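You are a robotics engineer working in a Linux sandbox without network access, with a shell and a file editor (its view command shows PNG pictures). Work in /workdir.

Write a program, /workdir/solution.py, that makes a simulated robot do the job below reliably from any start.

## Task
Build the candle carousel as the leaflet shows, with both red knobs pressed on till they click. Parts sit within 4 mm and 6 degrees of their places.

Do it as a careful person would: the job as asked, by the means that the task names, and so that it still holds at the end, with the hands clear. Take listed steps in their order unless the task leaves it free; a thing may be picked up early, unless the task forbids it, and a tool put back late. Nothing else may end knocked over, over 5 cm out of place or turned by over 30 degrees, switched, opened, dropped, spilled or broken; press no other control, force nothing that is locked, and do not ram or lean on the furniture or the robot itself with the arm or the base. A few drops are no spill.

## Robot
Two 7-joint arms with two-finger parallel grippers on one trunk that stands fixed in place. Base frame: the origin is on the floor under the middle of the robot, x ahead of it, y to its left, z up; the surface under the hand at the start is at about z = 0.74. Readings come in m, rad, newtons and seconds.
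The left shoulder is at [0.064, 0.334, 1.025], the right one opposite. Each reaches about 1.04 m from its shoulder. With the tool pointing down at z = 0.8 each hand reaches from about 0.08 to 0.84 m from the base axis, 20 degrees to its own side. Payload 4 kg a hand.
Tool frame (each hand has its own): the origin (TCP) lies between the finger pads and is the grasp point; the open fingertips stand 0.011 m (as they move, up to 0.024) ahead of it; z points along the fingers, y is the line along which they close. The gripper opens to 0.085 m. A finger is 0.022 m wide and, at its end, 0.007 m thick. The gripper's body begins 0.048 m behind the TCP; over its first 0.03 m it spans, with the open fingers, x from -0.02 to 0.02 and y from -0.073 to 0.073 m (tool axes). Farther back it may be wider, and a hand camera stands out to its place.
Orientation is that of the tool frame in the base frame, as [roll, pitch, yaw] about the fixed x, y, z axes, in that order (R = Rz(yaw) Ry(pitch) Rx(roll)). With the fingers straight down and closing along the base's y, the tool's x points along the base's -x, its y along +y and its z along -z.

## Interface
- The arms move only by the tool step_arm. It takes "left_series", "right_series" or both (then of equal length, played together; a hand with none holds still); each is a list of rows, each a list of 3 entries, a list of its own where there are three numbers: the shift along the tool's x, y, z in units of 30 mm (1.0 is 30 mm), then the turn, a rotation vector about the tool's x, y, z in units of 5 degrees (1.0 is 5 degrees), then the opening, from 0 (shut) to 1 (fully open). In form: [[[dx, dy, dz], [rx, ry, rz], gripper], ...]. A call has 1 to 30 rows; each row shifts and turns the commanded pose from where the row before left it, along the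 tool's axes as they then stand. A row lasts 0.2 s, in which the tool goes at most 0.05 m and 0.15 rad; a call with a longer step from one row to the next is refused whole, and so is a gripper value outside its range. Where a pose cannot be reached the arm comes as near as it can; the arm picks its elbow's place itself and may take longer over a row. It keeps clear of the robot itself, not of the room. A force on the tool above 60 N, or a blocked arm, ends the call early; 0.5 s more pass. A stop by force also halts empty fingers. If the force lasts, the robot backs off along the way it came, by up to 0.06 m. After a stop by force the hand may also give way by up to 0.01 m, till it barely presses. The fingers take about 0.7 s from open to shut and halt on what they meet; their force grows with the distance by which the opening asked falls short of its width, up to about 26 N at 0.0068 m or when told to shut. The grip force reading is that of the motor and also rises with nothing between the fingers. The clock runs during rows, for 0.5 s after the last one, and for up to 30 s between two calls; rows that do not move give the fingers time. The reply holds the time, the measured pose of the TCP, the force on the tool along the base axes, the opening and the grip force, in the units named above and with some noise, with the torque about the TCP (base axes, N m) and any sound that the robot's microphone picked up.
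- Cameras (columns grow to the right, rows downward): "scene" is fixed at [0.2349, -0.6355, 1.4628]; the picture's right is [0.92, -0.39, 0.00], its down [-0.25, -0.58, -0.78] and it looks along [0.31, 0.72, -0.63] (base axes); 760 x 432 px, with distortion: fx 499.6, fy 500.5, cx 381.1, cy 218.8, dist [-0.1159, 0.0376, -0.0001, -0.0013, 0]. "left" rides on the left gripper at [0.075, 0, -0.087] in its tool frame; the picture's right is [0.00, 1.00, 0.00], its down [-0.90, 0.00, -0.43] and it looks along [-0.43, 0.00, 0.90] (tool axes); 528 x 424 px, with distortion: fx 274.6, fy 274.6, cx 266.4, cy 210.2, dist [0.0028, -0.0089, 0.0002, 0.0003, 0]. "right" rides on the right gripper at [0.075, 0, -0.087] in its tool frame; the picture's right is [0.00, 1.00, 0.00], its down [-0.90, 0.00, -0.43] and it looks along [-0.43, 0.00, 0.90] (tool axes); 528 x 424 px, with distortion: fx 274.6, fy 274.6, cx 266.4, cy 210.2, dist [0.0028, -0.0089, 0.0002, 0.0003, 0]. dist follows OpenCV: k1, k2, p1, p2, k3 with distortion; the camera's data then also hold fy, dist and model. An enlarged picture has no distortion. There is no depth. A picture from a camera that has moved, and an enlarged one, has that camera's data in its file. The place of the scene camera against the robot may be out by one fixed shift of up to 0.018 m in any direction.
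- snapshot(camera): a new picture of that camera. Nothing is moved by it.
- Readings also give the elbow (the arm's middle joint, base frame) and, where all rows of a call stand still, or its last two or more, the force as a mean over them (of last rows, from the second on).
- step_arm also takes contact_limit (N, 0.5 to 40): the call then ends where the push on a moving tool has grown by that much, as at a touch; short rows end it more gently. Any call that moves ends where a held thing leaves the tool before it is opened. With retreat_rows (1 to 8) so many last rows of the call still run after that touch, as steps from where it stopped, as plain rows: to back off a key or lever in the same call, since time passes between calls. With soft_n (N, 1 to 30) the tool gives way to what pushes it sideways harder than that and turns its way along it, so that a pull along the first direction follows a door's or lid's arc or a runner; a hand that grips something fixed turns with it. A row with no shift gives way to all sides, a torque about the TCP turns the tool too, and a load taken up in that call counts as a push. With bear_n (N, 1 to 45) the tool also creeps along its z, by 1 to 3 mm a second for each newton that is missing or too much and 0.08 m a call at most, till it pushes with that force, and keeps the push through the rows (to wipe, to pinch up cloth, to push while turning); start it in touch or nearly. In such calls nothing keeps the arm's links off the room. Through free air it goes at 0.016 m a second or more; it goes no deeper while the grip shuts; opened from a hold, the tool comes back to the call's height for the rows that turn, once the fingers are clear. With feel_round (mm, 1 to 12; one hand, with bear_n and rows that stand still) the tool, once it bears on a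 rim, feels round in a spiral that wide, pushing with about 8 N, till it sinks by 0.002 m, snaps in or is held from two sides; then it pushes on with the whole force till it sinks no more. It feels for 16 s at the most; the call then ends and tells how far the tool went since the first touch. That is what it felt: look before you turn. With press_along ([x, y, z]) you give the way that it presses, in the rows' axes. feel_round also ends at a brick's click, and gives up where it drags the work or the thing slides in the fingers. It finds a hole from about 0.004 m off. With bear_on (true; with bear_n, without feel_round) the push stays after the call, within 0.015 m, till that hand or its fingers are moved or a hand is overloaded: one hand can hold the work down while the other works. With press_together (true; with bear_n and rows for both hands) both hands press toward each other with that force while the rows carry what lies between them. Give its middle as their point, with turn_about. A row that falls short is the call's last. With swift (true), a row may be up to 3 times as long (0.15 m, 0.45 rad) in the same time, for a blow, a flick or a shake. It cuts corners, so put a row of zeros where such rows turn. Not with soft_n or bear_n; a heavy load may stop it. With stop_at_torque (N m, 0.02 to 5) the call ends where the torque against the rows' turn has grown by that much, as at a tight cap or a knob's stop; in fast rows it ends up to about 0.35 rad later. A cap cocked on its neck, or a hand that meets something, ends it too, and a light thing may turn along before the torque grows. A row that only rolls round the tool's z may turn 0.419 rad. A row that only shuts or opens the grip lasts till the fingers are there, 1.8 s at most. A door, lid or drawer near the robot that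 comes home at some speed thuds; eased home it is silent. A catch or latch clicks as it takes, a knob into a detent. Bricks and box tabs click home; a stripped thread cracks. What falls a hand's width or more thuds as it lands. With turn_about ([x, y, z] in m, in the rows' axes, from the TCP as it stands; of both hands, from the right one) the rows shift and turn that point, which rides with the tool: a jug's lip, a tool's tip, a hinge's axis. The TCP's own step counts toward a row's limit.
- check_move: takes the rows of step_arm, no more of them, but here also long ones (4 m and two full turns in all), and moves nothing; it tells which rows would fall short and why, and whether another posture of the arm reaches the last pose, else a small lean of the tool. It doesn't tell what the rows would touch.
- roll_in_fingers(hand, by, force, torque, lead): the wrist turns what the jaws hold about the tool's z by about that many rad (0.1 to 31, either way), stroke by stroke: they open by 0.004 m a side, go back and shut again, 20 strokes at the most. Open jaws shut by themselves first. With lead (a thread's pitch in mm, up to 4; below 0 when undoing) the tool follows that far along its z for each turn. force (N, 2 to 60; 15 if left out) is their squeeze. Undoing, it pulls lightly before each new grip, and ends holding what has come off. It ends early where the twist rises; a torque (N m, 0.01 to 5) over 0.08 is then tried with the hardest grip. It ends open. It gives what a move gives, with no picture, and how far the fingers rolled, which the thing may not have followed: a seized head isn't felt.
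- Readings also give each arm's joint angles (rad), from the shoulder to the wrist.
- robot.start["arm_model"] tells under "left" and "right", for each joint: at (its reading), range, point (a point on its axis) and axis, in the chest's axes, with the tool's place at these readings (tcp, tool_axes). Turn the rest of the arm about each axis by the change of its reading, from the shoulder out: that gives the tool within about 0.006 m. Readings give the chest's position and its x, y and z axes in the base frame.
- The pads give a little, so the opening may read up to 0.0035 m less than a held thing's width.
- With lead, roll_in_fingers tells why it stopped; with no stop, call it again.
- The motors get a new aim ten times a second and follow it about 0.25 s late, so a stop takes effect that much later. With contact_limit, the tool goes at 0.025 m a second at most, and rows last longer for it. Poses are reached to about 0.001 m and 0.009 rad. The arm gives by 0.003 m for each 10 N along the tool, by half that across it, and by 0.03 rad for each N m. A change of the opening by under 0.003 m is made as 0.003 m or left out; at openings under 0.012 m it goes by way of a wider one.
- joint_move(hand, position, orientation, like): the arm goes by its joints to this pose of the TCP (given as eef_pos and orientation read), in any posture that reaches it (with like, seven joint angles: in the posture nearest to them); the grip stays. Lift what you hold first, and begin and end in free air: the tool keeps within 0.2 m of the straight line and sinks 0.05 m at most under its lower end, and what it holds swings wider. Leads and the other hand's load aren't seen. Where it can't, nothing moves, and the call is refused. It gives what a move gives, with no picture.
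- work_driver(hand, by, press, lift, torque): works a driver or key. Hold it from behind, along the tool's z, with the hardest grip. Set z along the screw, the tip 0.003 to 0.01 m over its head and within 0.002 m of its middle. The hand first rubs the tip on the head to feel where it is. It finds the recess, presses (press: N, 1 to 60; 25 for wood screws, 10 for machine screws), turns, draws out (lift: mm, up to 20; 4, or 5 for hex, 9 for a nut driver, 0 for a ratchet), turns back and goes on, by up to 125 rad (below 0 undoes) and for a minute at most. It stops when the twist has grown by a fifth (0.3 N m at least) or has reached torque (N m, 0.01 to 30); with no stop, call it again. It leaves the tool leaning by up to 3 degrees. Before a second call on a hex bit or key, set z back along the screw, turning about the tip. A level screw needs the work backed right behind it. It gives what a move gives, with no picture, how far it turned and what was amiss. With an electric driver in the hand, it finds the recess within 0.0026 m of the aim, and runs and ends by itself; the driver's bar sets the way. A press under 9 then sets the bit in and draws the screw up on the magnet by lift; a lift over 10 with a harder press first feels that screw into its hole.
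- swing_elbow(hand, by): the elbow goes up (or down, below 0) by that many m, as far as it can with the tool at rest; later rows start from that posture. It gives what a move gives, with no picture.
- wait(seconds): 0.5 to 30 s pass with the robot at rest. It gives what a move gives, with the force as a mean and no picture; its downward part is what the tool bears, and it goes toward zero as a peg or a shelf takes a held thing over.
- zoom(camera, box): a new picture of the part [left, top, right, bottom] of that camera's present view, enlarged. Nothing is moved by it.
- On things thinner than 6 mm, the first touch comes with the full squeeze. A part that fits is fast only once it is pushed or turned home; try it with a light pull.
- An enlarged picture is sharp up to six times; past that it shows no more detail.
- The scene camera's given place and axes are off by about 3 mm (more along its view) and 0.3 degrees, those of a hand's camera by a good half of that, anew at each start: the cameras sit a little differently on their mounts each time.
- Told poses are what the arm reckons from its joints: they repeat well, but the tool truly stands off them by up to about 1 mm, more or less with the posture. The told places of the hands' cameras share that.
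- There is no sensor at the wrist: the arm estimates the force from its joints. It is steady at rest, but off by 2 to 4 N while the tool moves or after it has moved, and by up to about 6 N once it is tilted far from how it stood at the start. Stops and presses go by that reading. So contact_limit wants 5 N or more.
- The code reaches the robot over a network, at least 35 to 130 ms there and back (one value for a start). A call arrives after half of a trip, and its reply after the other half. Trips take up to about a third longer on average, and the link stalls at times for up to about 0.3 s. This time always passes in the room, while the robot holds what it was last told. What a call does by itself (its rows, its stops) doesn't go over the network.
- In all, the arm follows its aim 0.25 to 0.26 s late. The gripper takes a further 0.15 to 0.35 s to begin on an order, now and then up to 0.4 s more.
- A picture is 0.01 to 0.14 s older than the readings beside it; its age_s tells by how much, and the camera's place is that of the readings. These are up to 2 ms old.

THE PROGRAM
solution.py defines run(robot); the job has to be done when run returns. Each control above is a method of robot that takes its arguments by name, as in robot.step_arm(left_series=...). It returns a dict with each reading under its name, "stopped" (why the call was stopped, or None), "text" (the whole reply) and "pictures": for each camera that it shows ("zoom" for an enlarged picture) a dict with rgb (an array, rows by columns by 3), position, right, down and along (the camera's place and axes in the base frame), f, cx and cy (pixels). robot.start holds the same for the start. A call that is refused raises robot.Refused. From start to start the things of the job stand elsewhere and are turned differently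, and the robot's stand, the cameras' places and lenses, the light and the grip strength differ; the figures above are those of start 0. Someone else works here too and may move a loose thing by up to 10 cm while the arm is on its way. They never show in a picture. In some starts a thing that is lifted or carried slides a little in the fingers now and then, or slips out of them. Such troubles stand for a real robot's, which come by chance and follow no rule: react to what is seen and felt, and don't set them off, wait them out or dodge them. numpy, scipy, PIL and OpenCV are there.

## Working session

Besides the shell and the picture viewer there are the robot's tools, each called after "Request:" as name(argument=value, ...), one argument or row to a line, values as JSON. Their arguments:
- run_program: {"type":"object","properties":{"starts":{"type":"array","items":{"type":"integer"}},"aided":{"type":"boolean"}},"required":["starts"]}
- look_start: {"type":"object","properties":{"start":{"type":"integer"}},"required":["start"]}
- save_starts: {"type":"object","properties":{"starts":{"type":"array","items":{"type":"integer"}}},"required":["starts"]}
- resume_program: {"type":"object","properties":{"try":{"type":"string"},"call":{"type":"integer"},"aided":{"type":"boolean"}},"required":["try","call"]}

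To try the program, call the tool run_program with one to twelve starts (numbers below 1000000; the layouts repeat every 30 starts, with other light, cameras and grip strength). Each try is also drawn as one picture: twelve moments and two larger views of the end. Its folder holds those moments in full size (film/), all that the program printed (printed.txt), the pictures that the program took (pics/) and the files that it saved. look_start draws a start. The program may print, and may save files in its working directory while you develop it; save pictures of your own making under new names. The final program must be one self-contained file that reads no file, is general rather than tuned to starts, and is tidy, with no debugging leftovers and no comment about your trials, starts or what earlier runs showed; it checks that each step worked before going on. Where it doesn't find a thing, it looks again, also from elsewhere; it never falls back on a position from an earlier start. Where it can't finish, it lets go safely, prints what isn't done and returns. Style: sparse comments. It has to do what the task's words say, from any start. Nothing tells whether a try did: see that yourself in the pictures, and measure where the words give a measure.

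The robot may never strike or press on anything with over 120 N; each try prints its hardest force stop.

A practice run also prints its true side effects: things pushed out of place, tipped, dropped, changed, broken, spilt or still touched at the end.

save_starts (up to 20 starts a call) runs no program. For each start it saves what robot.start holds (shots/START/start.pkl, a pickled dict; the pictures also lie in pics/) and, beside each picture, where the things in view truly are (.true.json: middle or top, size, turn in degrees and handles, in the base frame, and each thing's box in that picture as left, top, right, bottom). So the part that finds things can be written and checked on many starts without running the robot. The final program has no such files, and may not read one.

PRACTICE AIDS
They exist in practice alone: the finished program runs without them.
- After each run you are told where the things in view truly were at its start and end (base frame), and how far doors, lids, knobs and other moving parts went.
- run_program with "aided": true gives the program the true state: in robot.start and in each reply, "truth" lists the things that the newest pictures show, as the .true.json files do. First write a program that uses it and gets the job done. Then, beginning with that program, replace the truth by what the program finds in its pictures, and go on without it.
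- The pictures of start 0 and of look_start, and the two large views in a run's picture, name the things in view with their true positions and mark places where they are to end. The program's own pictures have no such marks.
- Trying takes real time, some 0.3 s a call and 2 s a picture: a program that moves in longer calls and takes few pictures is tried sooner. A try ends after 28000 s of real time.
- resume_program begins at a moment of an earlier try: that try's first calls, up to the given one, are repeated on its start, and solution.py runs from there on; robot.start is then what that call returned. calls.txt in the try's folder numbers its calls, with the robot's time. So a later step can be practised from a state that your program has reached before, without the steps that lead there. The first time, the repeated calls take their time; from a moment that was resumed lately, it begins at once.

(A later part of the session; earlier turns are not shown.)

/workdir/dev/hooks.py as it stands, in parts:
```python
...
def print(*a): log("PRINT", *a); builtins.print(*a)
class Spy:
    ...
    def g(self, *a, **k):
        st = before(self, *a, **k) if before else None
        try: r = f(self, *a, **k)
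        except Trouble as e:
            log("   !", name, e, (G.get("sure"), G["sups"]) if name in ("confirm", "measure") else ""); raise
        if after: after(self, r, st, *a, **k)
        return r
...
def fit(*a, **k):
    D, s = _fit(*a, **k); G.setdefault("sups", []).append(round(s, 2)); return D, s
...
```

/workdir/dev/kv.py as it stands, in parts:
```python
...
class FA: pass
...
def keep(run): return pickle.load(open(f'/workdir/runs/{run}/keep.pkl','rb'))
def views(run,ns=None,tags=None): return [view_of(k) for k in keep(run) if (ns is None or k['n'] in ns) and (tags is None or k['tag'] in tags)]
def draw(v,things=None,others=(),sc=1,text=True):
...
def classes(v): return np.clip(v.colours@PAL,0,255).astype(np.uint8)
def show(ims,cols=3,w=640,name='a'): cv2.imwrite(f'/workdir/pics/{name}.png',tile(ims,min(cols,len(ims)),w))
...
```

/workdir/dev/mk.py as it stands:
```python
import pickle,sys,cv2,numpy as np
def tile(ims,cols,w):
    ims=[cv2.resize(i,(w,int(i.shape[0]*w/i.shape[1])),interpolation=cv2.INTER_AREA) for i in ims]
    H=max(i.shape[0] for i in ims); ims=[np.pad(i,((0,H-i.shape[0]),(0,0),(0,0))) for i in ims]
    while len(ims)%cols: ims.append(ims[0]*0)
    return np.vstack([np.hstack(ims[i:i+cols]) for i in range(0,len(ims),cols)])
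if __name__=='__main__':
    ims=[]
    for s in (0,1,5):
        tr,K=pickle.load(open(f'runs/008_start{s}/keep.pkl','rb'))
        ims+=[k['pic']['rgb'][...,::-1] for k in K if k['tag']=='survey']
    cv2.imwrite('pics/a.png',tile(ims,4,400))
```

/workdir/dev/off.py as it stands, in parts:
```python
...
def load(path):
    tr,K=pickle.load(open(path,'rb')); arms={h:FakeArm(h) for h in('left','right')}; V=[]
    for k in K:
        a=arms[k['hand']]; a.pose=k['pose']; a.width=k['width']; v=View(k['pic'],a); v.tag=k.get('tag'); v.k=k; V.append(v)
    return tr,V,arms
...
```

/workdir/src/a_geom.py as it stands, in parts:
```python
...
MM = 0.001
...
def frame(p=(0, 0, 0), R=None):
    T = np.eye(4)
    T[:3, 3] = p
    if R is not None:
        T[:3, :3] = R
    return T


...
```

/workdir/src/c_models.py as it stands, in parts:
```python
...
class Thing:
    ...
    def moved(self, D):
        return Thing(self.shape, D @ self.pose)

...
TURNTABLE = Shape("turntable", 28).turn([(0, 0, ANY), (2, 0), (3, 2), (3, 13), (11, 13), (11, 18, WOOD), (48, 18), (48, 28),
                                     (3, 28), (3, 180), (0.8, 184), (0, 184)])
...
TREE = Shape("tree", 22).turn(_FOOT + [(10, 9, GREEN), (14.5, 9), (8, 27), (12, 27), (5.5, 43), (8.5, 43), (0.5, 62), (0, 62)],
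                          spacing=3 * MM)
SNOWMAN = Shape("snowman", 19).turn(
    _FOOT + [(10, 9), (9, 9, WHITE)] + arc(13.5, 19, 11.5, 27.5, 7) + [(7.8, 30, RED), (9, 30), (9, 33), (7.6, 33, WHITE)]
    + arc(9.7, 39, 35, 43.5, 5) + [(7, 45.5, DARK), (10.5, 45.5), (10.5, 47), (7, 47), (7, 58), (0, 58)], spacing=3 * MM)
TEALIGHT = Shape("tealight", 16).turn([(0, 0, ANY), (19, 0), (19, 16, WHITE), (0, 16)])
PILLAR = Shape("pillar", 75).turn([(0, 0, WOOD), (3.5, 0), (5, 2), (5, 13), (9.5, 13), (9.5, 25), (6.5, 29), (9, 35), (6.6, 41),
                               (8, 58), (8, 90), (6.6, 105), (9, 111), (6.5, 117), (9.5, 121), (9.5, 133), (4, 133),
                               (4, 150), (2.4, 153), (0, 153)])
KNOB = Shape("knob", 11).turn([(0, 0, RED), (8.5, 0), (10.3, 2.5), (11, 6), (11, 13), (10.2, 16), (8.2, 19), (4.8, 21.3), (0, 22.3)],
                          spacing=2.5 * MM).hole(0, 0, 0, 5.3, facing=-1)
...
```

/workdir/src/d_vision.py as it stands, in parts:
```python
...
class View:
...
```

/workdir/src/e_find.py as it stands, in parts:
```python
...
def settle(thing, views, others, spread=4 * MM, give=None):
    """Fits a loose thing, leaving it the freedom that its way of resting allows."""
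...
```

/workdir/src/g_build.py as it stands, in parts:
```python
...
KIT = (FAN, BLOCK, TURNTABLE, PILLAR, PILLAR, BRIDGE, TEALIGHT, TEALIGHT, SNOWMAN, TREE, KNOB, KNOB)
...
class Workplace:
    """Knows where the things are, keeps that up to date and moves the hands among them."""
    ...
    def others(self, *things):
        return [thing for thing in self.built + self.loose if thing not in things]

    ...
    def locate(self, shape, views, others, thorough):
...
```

View /workdir/runs/010_start4/film.png

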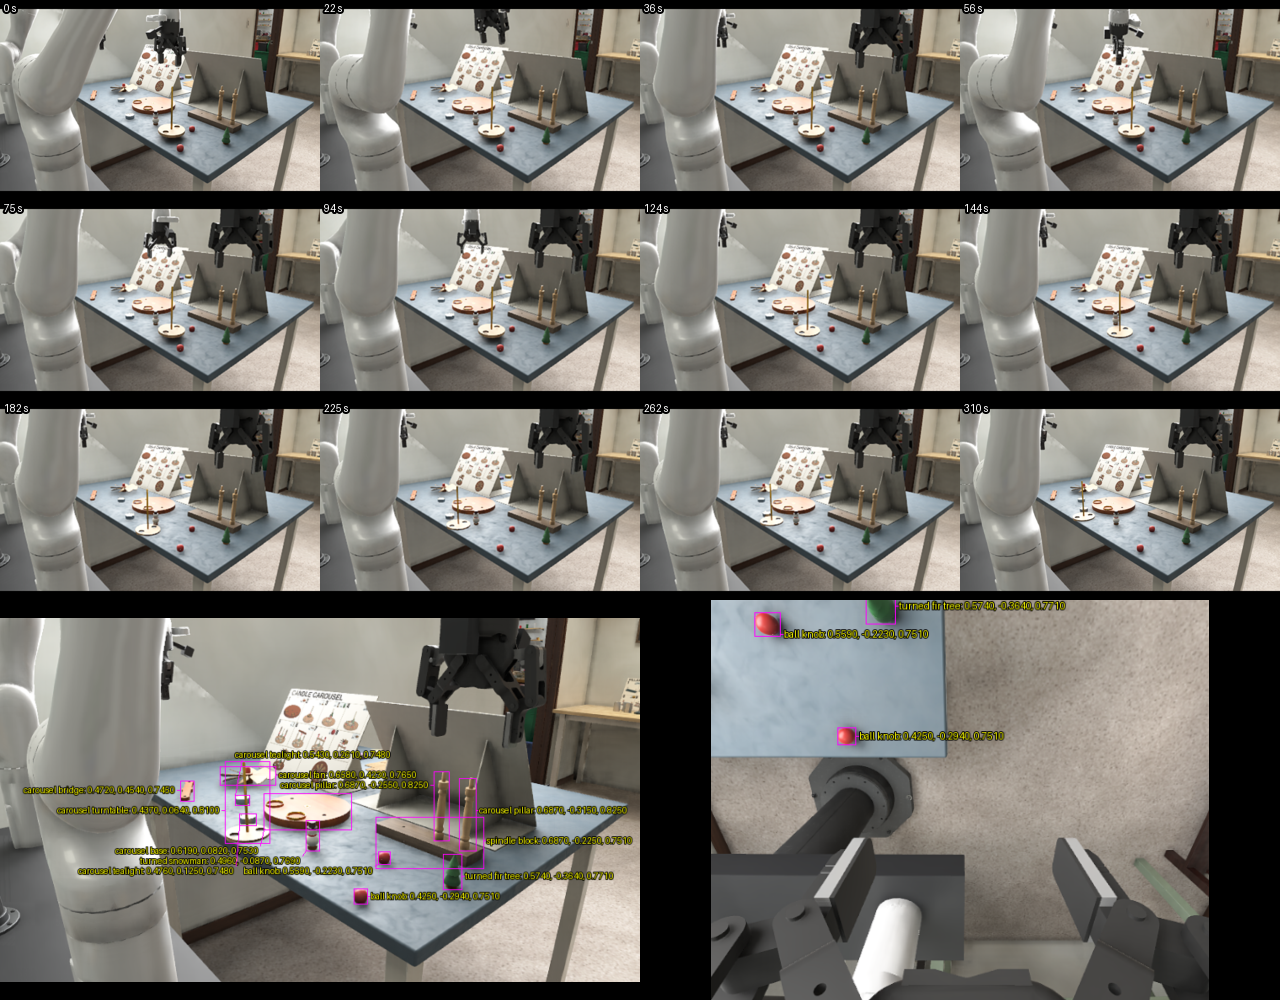

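```bash
cd /workdir/dev; cat t3.py | head -70; cat p2.py | head -40; python3 - <<'E'
import pickle
K=pickle.load(open('/workdir/runs/006_start3/keep.pkl','rb'))
print(type(K),len(K)); 
k=K[0]; print(type(k)); 
try: print([ (x.get('tag'),) for x in K], K[0].keys())
except Exception as e: print(e, [type(x) for x in k] )
for s in (0,1,5):
    tr,K=pickle.load(open(f'/workdir/runs/008_start{s}/keep.pkl','rb')); print([k['tag'] for k in K if k['tag'] not in('survey','tile','base')])
E
```

```text
import pickle
def run(robot):
    g = Rig(robot)
    T = {}
    for t in robot.start["truth"]: T.setdefault(t["name"], []).append(np.array(t["centre"]))
    H = np.radians(64.5)
    S = np.array([0.56, -0.1, 0.98])
    Rr = down(-0.0)
    keep = {}
    def shot(name, h, P, half):
        o = "left" if h == "right" else "right"
        keep[name] = (g.zoom_at(h, P, half)["pictures"]["zoom"], g.pose(o), g.last[o + "_width"])
    g.go("right", S, Rr)
    Y = -np.radians(55)
    jm(g, "left", *g.aim("left", S + [0, 0, 0.08], 0.45, Y, H))
    for yaw, w in ((Y + np.pi / 2, 0.085), (Y, 0.085), (Y, 0.04), (Y, 0.02), (Y, 0.0), (Y - np.pi / 2, 0.0)):
        jm(g, "right", S, down(yaw)); g.jaws("right", w)
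        shot("hand_%d_%d_big" % (np.degrees(yaw - Y), w * 1000), "left", S + [0, 0, 0.12], 0.17)
        shot("hand_%d_%d" % (np.degrees(yaw - Y), w * 1000), "left", S + [0, 0, 0.045], 0.08)
        keep["own_%d" % (w * 1000)] = (robot.snapshot(camera="right")["pictures"]["right"], g.pose("right"), g.last["right_width"])
    jm(g, "right", S, Rr)
    F = np.array([0.56, -0.1, 0.95])
    for name, i, zg, w in (("turned snowman", 0, 0.783, 0.05), ("turned fir tree", 0, 0.772, 0.05), ("ball knob", 0, 0.765, 0.05), ("carousel tealight", 1, 0.765, 0.06), ("carousel pillar", 0, 0.885, 0.04), ("carousel turntable", 0, 0.91, 0.04)):
        c = T[name][i]
        g.jaws("right", w)
        g.go("right", [c[0], c[1], 1.0], Rr)
        g.go("right", [c[0], c[1], zg + 0.03], Rr)
        g.go("right", [c[0], c[1], zg], Rr, contact_limit=8)
        g.jaws("right", 0.0)
        g.go("right", [c[0], c[1], zg + 0.03], Rr, step=0.01)
        g.go("right", [c[0], c[1], 1.0], Rr)
        foot = {"carousel pillar": 0.749, "carousel turntable": 0.749}.get(name, 0.74)
        big = zg > 0.8
        g.go("right", F + [0, 0, zg - foot], down(Y))
        for k, (dz, half) in enumerate(((0.09, 0.11), (0.02, 0.045), (0.075, 0.045), (0.13, 0.045)) if big else ((0.025, 0.04),)):
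            g.go("left", *g.aim("left", F + [0, 0, dz], 0.3 if half > 0.1 else 0.26, Y, H))
            shot(name.split()[-1] + str(k), "left", F + [0, 0, dz], half)
        if name == "ball knob":
            g.go("right", F + [0, 0, zg - foot], down(Y, -0.9))
            shot("knob_under", "left", F + [0, 0, dz], half)
        g.go("right", [c[0], c[1], 1.0], Rr)
        g.go("right", [c[0], c[1], zg + 0.03], Rr)
        g.go("right", [c[0], c[1], zg], Rr, contact_limit=8)
        g.jaws("right", w)
        g.go("right", [c[0], c[1], 1.0], Rr)
    pickle.dump(keep, open("keep.pkl", "wb"))
from pfit import *
def build(t):
    S=Shape("fan").turn([(0,0,ANY),(t['rh'],0),(t['rh'],t['zh'],WOOD),(t['rc'],t['zc'],RED),(t['rc'],t['zk']),(t['rt'],50),(0,50)],spacing=20*MM)
    for k in range(8):
        S.plate([(12,-t['w0']),(t['x1'],-t['w1']),(t['x2'],-t['w2']),(t['x3'],0),(t['x2'],t['w2']),(t['x1'],t['w1']),(12,t['w0'])],t['th'],WOOD,
          frame([0,0,t['zb']*MM],rot_z(k*math.pi/4)@rot([t['pitch']*DEG,0,0]))@frame([0,0,-t['th']*MM/2]),keep=lambda P:np.hypot(P[:,0],P[:,1])>17)
    return S
th=dict(rh=15,zh=30,rc=9,zc=31.5,zk=46,rt=6,w0=5,x1=76,w1=19,x2=83.5,w2=10,x3=85,th=2,zb=24,pitch=float(sys.argv[1]))
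inst=[]
for d in sorted(glob.glob('/workdir/runs/009_start*'))[:int(sys.argv[2])]:
    tr,V,arms,B=loadcal(d)
    t=[t for t in tr if t['name']=='carousel fan'][0]
    inst+=[[truth_pose(t),[v for v in V if v.tag=='carousel fan']+[v for v in V if v.tag=='tile'][:4],(2,2,1,.1,.1,1),[]]]
if len(sys.argv)>3: th=pfit(build,th,inst,spreads=(2,1.5,1,.6,.4,.3),prior=3)
S=build(th)
I=inst[0]
ims=[draw(v,[Thing(S,I[0])],sc=2) for v in I[1][:3]+I[1][4:5]]
cv2.imwrite('/workdir/pics/a.png',tile(ims,2,800))
<class 'dict'> 29Traceback (most recent call last):
  File "<stdin>", line 4, in <module>
KeyError: 0
```

```bash
cd /workdir/dev; cat > s1.py <<'E'
from kv import *
K=pickle.load(open('/workdir/runs/006_start3/keep.pkl','rb'))
def sv(name):
    pic,pose,w=K[name]; a=FA(); a.name='left'; a.pose=frame([0,0,5]); a.width=0.08; a.camera_error=np.eye(4); a.offset=np.zeros(3); a.table_colour=np.zeros(3)
    v=View(pic,a); v.n=0; v.tag=name; return v
F=np.array([0.56,-0.1,0.95])
SETS={'snowman':(SNOWMAN,['snowman0']),'tree':(TREE,['tree0']),'knob':(KNOB,['knob0']),'tealight':(TEALIGHT,['tealight0']),'pillar':(PILLAR,['pillar1','pillar2','pillar3']),'turntable':(TURNTABLE,['turntable1','turntable3'])}
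if __name__=='__main__':
    print(list(K)); ims=[]
    for n,(S,names) in SETS.items():
        V=[sv(x) for x in names]; t=Thing(S,frame(F))
        for sp in (3,1.5,0.7): D,s=fit([t],V,(3,3,3,1,1,1),spread=sp*MM); t=t.moved(D)
        print(n,s,(t.pose[:3,3]-F)*1000)
        ims+=[draw(v,[t],sc=2) for v in V]
    show(ims,3,660)
E
python3 s1.py
```

```text
['hand_90_85_big', 'hand_90_85', 'own_85', 'hand_0_85_big', 'hand_0_85', 'hand_0_40_big', 'hand_0_40', 'own_40', 'hand_0_20_big', 'hand_0_20', 'own_20', 'hand_0_0_big', 'hand_0_0', 'own_0', 'hand_-89_0_big', 'hand_-89_0', 'snowman0', 'tree0', 'knob0', 'knob_under', 'tealight0', 'pillar0', 'pillar1', 'pillar2', 'pillar3', 'turntable0', 'turntable1', 'turntable2', 'turntable3']
snowman 0.671875 [0.98 2.42 0.33]
tree 0.9609375 [0.56 4.37 1.26]
knob 0.8507462686567164 [-4.77  8.31  4.02]
tealight 0.84375 [-0.95  4.64 -0.17]
pillar 0.9330855018587361 [1.49 2.68 0.68]
turntable 0.8914728682170543 [3.1  1.12 0.4 ]
```

View /workdir/pics/a.png

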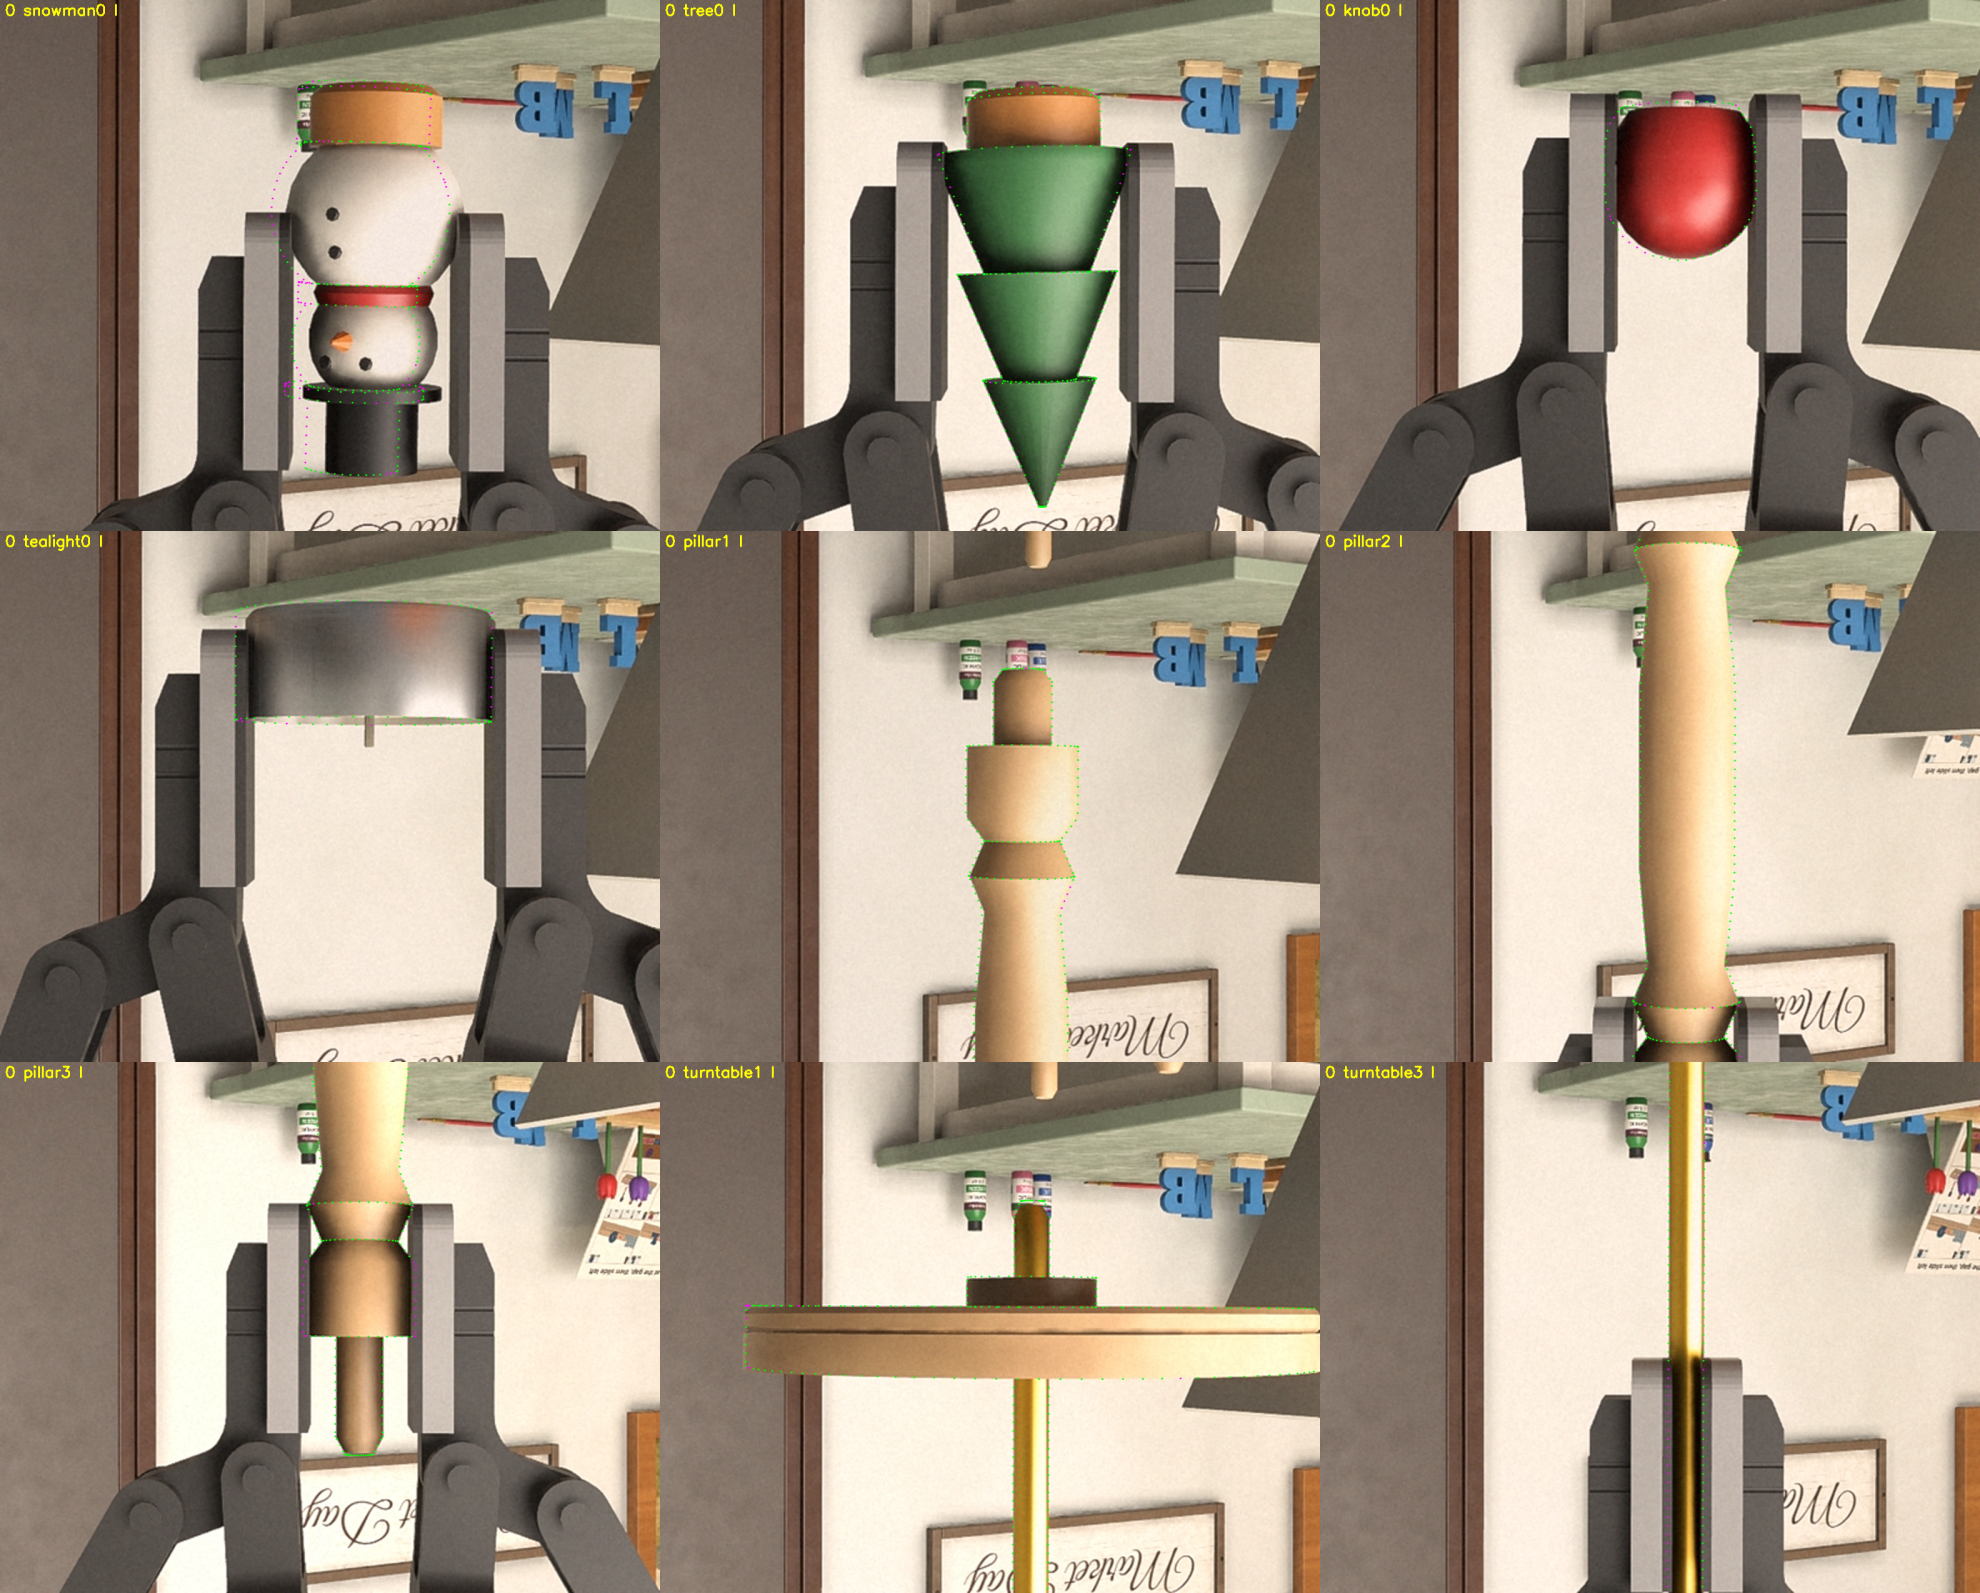

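```bash
cd /workdir/dev; cat > s2.py <<'E'
import kv
from kv import *
V=views('010_start3',{9,12,17,19})
_v=kv.verify
def verify(t,*a,**k):
    f,s=_v(t,*a,**k); print('    ',t.shape.name,t.pose[:3,3]*1000,f.pose[:3,3]*1000,round(s,2),'sup',round(settle(t,a[0],a[1])[1],2)); return f,s
kv.verify=verify
W=Workplace.__new__(Workplace); W.edge=0.76; W.built=[views('010_start3',{71})[0].things[0]]; W.loose=[]
for shape in KIT:
    t=W.locate(shape,V,W.others(),False); print(shape.name,t and t.pose[:3,3]*1000)
    if t: W.loose.append(t)
show([draw(v,W.others(),sc=2)[:640] for v in V],2,950)
E
python3 s2.py
```

```text
     fan [ 709. -164.  740.] [ 709.14 -163.58  740.  ] 0.09 sup 0.21
     fan [ 705. -180.  740.] [ 705.68 -179.88  740.  ] 0.07 sup 0.18
     fan [749. 328. 740.] [748.07 330.96 740.  ] 0.07 sup 0.2
     fan [ 709. -148.  740.] [ 709.44 -150.29  740.  ] 0.08 sup 0.2
fan None
     block [ 693. -188.  740.] [ 688.33 -188.36  740.  ] 0.35 sup 0.5
     block [ 693. -209.  740.] [ 691.54 -209.71  740.  ] 0.26 sup 0.38
     block [ 686. -174.  740.] [ 686.6  -176.64  740.  ] 0.25 sup 0.37
     block [ 707. -195.  740.] [ 703.01 -194.39  740.  ] 0.13 sup 0.19
block [ 688.33 -188.36  740.  ]
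     turntable [ 689.19 -242.25  749.67] [ 690.6  -242.86  747.79] 0.09 sup 0.29
     turntable [ 688.03 -130.07  749.06] [ 686.29 -122.14  749.  ] 0.37 sup 0.95
     turntable [723.45 318.99 743.91] [725.46 319.87 740.59] 0.14 sup 0.33
     turntable [723.45 318.99 743.91] [725.28 320.04 740.57] 0.14 sup 0.32
     turntable [757.98 325.73 744.04] [754.98 321.6  743.31] 0.15 sup 0.34
     turntable [728.15 315.31 744.69] [726.8  315.96 748.63] 0.14 sup 0.33
turntable [ 686.29 -122.14  749.  ]
     pillar [ 689.62 -278.35  749.  ] [ 690.16 -271.86  749.  ] 0.42 sup 0.79
     pillar [ 688.76 -218.36  749.  ] [ 685.15 -217.81  749.  ] 0.16 sup 0.45
     pillar [ 687.89 -158.36  749.  ] [ 691.7  -157.73  749.  ] 0.04 sup 0.17
     pillar [687.03 -98.37 749.  ] [688.33 -96.59 749.  ] 0.04 sup 0.19
     pillar [729. 296. 740.] [728.95 298.   740.  ] 0.09 sup 0.17
     pillar [729. 276. 740.] [731.25 277.78 740.  ] 0.15 sup 0.28
     pillar [733. 336. 740.] [729.41 335.24 740.  ] 0.1 sup 0.22
     pillar [693. 320. 740.] [693.81 323.55 740.  ] 0.14 sup 0.3
pillar [ 690.16 -271.86  749.  ]
     pillar [ 689.62 -278.35  749.  ] [ 690.16 -271.86  749.  ] 0.28 sup 0.79
     pillar [ 688.76 -218.36  749.  ] [ 685.15 -217.81  749.  ] 0.16 sup 0.45
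     pillar [ 687.89 -158.36  749.  ] [ 691.7  -157.73  749.  ] 0.04 sup 0.17
     pillar [687.03 -98.37 749.  ] [688.33 -96.59 749.  ] 0.04 sup 0.19
     pillar [729. 296. 740.] [728.95 298.   740.  ] 0.09 sup 0.17
     pillar [729. 276. 740.] [731.25 277.78 740.  ] 0.15 sup 0.28
     pillar [733. 336. 740.] [729.41 335.24 740.  ] 0.1 sup 0.22
     pillar [693. 320. 740.] [693.81 323.55 740.  ] 0.14 sup 0.3
pillar [ 690.16 -271.86  749.  ]
     bridge [497. 260. 740.] [496.92 260.13 740.  ] 0.77 sup 0.97
bridge [496.92 260.13 740.  ]
     tealight [ 481. -152.  740.] [ 481.58 -154.11  740.  ] 0.64 sup 0.83
tealight [ 481.58 -154.11  740.  ]
     tealight [637. 288. 740.] [635.79 284.79 740.  ] 0.32 sup 0.47
     tealight [685. 404. 740.] [684.08 400.43 740.  ] 0.26 sup 0.38
     tealight [733. 384. 740.] [731.74 381.41 740.  ] 0.25 sup 0.4
tealight [635.79 284.79 740.  ]
     snowman [ 541. -260.  740.] [ 540.94 -261.27  740.  ] 0.35 sup 0.8
     snowman [397. 320. 740.] [401.7  322.22 740.  ] 0.11 sup 0.28
     snowman [ 401. -324.  740.] [ 401.14 -322.81  740.  ] 0.15 sup 0.36
snowman [ 540.94 -261.27  740.  ]
     tree [441. -64. 740.] [441.46 -65.93 740.  ] 0.64 sup 0.84
tree [441.46 -65.93 740.  ]
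     knob [ 457. -236.  740.] [ 456.97 -234.    740.  ] 0.6 sup 0.66
     knob [541. -92. 740.] [540.94 -91.06 740.  ] 0.66 sup 0.77
knob [540.94 -91.06 740.  ]
     knob [ 457. -236.  740.] [ 456.97 -234.    740.  ] 0.6 sup 0.66
knob [ 456.97 -234.    740.  ]
```

View /workdir/pics/a.png

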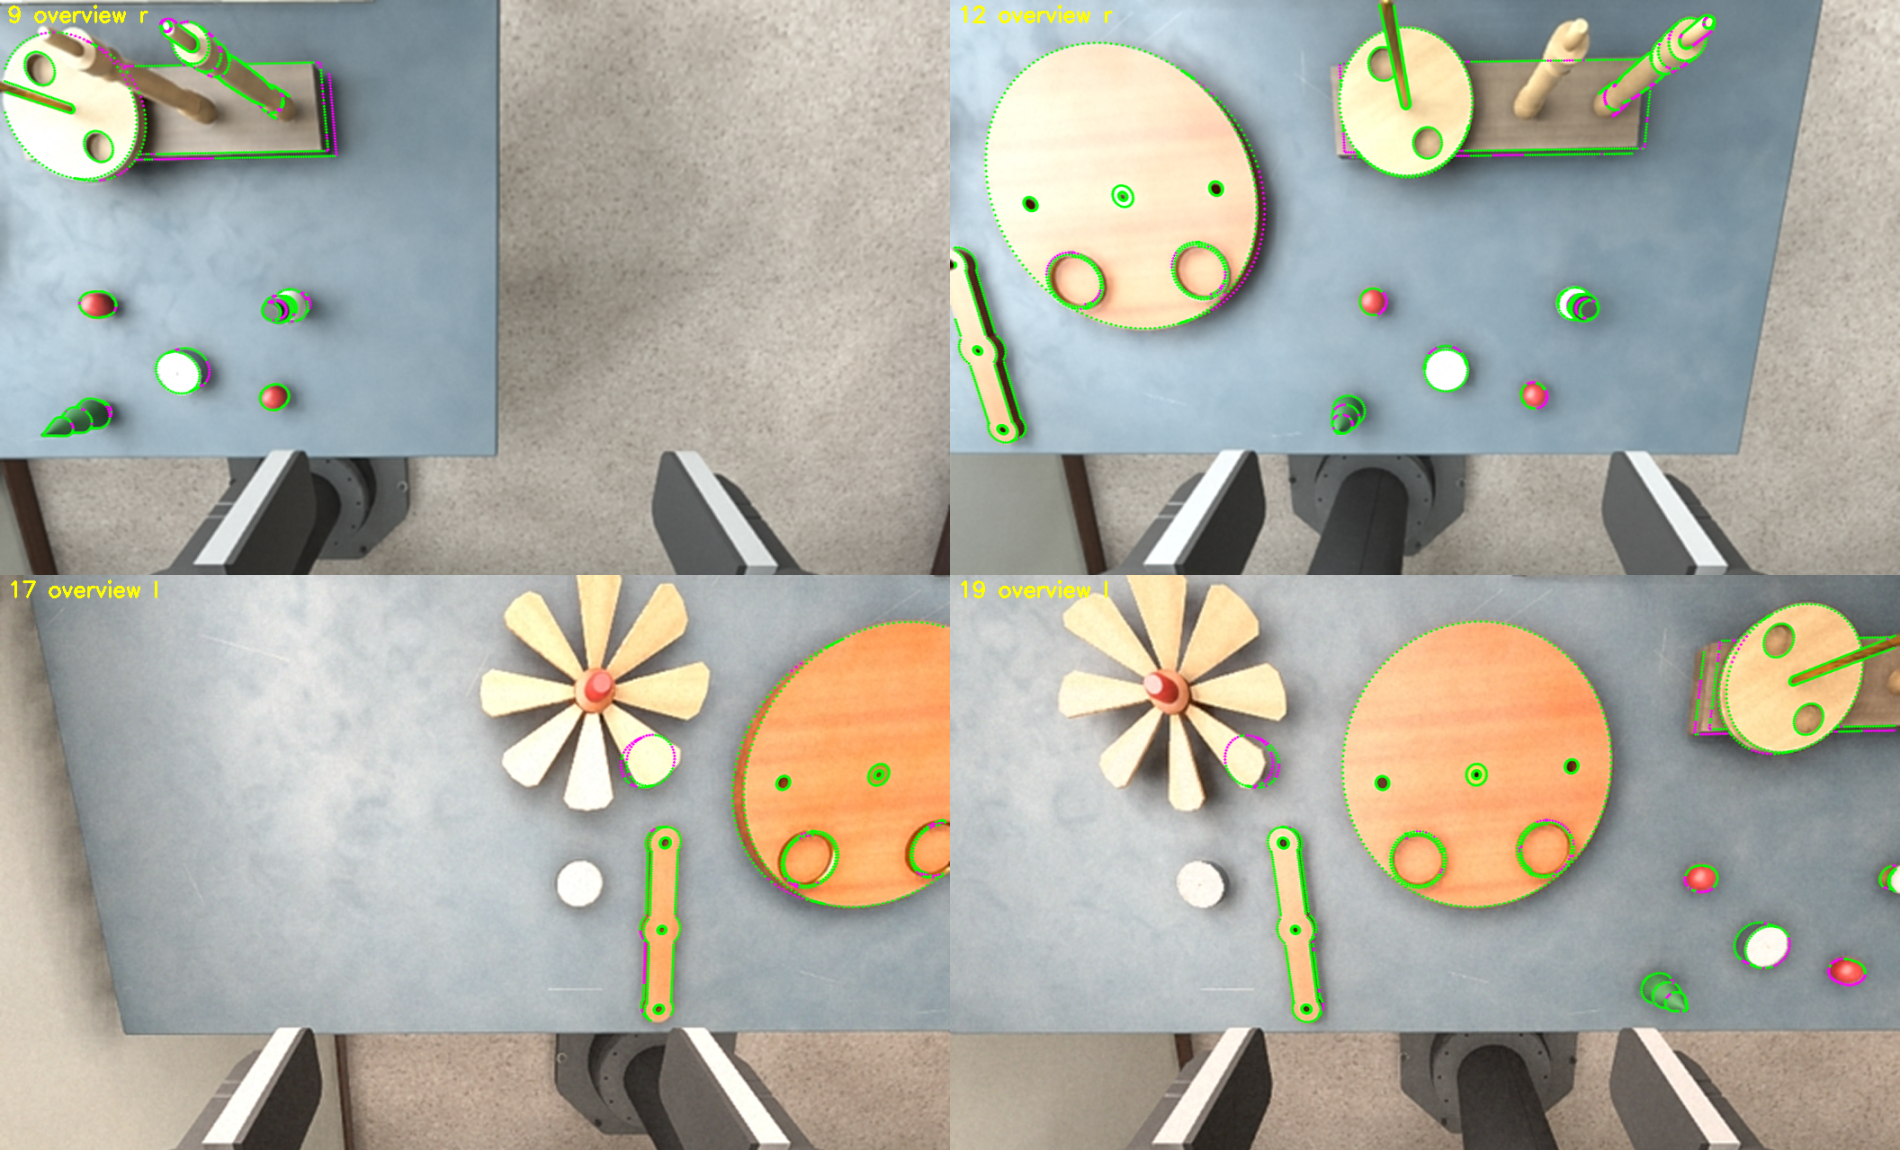

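```bash
cd /workdir/dev; cat > s3.py <<'E'
from kv import *
tr,K=pickle.load(open('/workdir/runs/009_start3/keep.pkl','rb'))
A=[k['pic']['rgb'][...,::-1] for k in K if k['tag']=='survey']
V=views('010_start3',{9,12,17,19})
V=V[2:]+V[:2]
print([a.mean() for a in A],[v.rgb.mean() for v in V])
print([v.arm.table_colour for v in V])
show(A+[v.rgb[...,::-1] for v in V]+[classes(v) for v in V],4,480)
E
python3 s3.py
```

```text
[np.float64(144.5600148544266), np.float64(121.85527035056447), np.float64(121.8847073677956), np.float64(120.70004159239453)] [np.float64(159.07785204991086), np.float64(148.59913695781344), np.float64(145.19813428401665), np.float64(150.57320707070707)]
[array([-0.02,  5.24,  0.  ], dtype=float32), array([-0.02,  5.24,  0.  ], dtype=float32), array([-0.11,  5.26,  0.05], dtype=float32), array([-0.11,  5.26,  0.05], dtype=float32)]
```

View /workdir/pics/a.png

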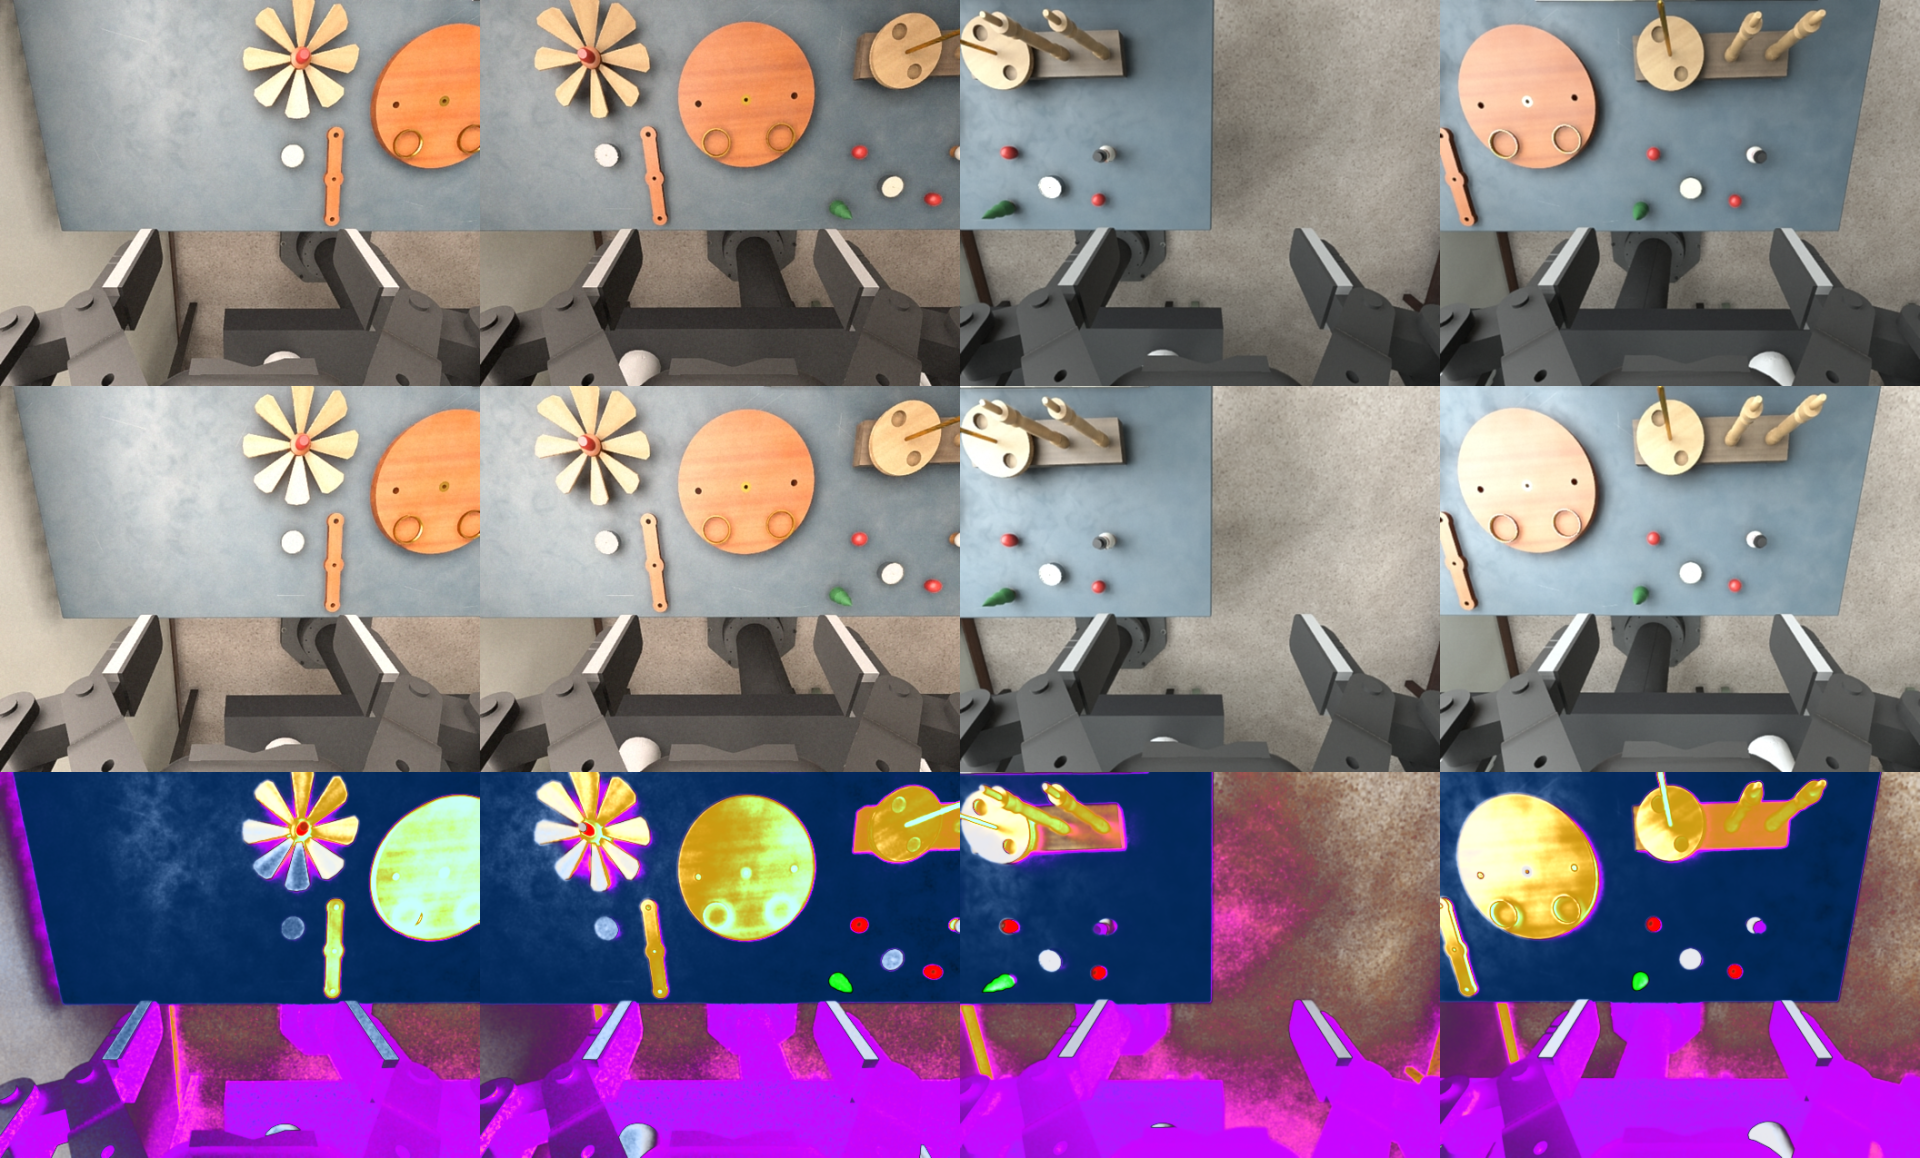

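```bash
cd /workdir/dev; python3 - <<'E'
from kv import *
for k in keep('010_start3')[:34]:
    im=cv2.imdecode(k['pic']['rgb'],1); g=im.mean(2)
    print(k['n'],k['tag'],k['hand'][0],round(k['clock']),'mean %.0f med %.0f p95 %.0f sat %.3f'%(g.mean(),np.median(g),np.percentile(g,95),(im.max(2)>250).mean()),round(k['pic']['f']))
tr,K=pickle.load(open('/workdir/runs/009_start3/keep.pkl','rb'))
for k in K:
    im=k['pic']['rgb']; g=im.mean(2)
    print(k['tag'],k['hand'][0],'mean %.0f med %.0f p95 %.0f sat %.3f'%(g.mean(),np.median(g),np.percentile(g,95),(im.max(2)>250).mean()),round(k['pic']['f']))
E
cat ../runs/010_start3/pics/009_zoom.json 2>/dev/null | head -30; ls ../runs/010_start3/pics | head
```

```text
9 overview r 20 mean 145 med 157 p95 205 sat 0.018 270
12 overview r 24 mean 151 med 156 p95 237 sat 0.109 270
17 overview l 31 mean 159 med 169 p95 222 sat 0.107 270
19 overview l 33 mean 149 med 154 p95 217 sat 0.138 270
24 circle r 44 mean 183 med 190 p95 220 sat 0.536 707
27 circle r 48 mean 179 med 184 p95 212 sat 0.496 703
30 circle r 52 mean 181 med 196 p95 228 sat 0.599 929
34 circle r 63 mean 187 med 209 p95 226 sat 0.000 935
36 circle r 66 mean 204 med 215 p95 245 sat 0.611 696
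41 circle l 75 mean 166 med 174 p95 199 sat 0.009 707
44 circle l 79 mean 188 med 200 p95 224 sat 0.594 743
47 circle l 83 mean 189 med 208 p95 232 sat 0.670 935
51 circle l 94 mean 163 med 171 p95 188 sat 0.659 933
54 circle l 98 mean 164 med 168 p95 188 sat 0.485 743
57 overview l 116 mean 156 med 167 p95 224 sat 0.131 270
60 overview l 119 mean 138 med 140 p95 217 sat 0.128 270
65 overview r 127 mean 128 med 135 p95 206 sat 0.005 270
68 overview r 131 mean 139 med 141 p95 219 sat 0.078 270
71 confirm r 144 mean 169 med 175 p95 237 sat 0.202 689
80 measure r 157 mean 153 med 159 p95 231 sat 0.003 452
82 measure r 159 mean 179 med 190 p95 255 sat 0.354 467
88 confirm r 166 mean 180 med 183 p95 232 sat 0.000 696
92 overview r 176 mean 139 med 151 p95 196 sat 0.003 270
94 overview r 178 mean 140 med 146 p95 224 sat 0.026 270
98 overview l 184 mean 147 med 155 p95 211 sat 0.061 270
100 overview l 186 mean 152 med 156 p95 231 sat 0.120 270
103 overview l 197 mean 150 med 159 p95 223 sat 0.114 270
106 overview l 201 mean 128 med 130 p95 208 sat 0.012 270
111 overview r 209 mean 128 med 137 p95 194 sat 0.005 270
114 overview r 212 mean 137 med 139 p95 221 sat 0.028 270
117 overview r 226 mean 145 med 155 p95 206 sat 0.002 270
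120 overview r 230 mean 136 med 143 p95 214 sat 0.000 270
125 overview l 237 mean 158 med 167 p95 234 sat 0.088 270
128 overview l 241 mean 155 med 159 p95 239 sat 0.149 270
survey l mean 145 med 153 p95 203 sat 0.100 270
tile l mean 159 med 162 p95 196 sat 0.042 432
tile l mean 155 med 156 p95 212 sat 0.199 433
survey l mean 122 med 124 p95 186 sat 0.038 270
tile l mean 155 med 159 p95 204 sat 0.091 432
tile l mean 125 med 125 p95 167 sat 0.000 433
base l mean 151 med 158 p95 182 sat 0.236 689
base l mean 135 med 141 p95 160 sat 0.023 895
base l mean 141 med 145 p95 167 sat 0.110 693
base l mean 157 med 167 p95 193 sat 0.440 644
base l mean 165 med 174 p95 200 sat 0.312 710
base l mean 162 med 178 p95 207 sat 0.472 870
carousel fan l mean 146 med 159 p95 217 sat 0.004 1035
carousel fan l mean 146 med 141 p95 225 sat 0.187 1035
carousel fan l mean 137 med 131 p95 220 sat 0.180 1014
survey r mean 122 med 131 p95 174 sat 0.011 270
tile r mean 123 med 122 p95 174 sat 0.003 432
tile r mean 132 med 133 p95 159 sat 0.000 433
survey r mean 121 med 122 p95 202 sat 0.043 270
tile r mean 155 med 154 p95 212 sat 0.168 432
tile r mean 135 med 135 p95 189 sat 0.015 433
base r mean 167 med 178 p95 207 sat 0.008 682
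base r mean 158 med 178 p95 198 sat 0.000 870
base r mean 161 med 169 p95 202 sat 0.017 690
base r mean 155 med 162 p95 195 sat 0.079 644
base r mean 158 med 162 p95 191 sat 0.220 674
base r mean 158 med 169 p95 205 sat 0.203 895
000_left.json
000_left.png
000_right.json
000_right.png
000_scene.json
000_scene.png
011_zoom.json
011_zoom.png
015_zoom.json
015_zoom.png
```

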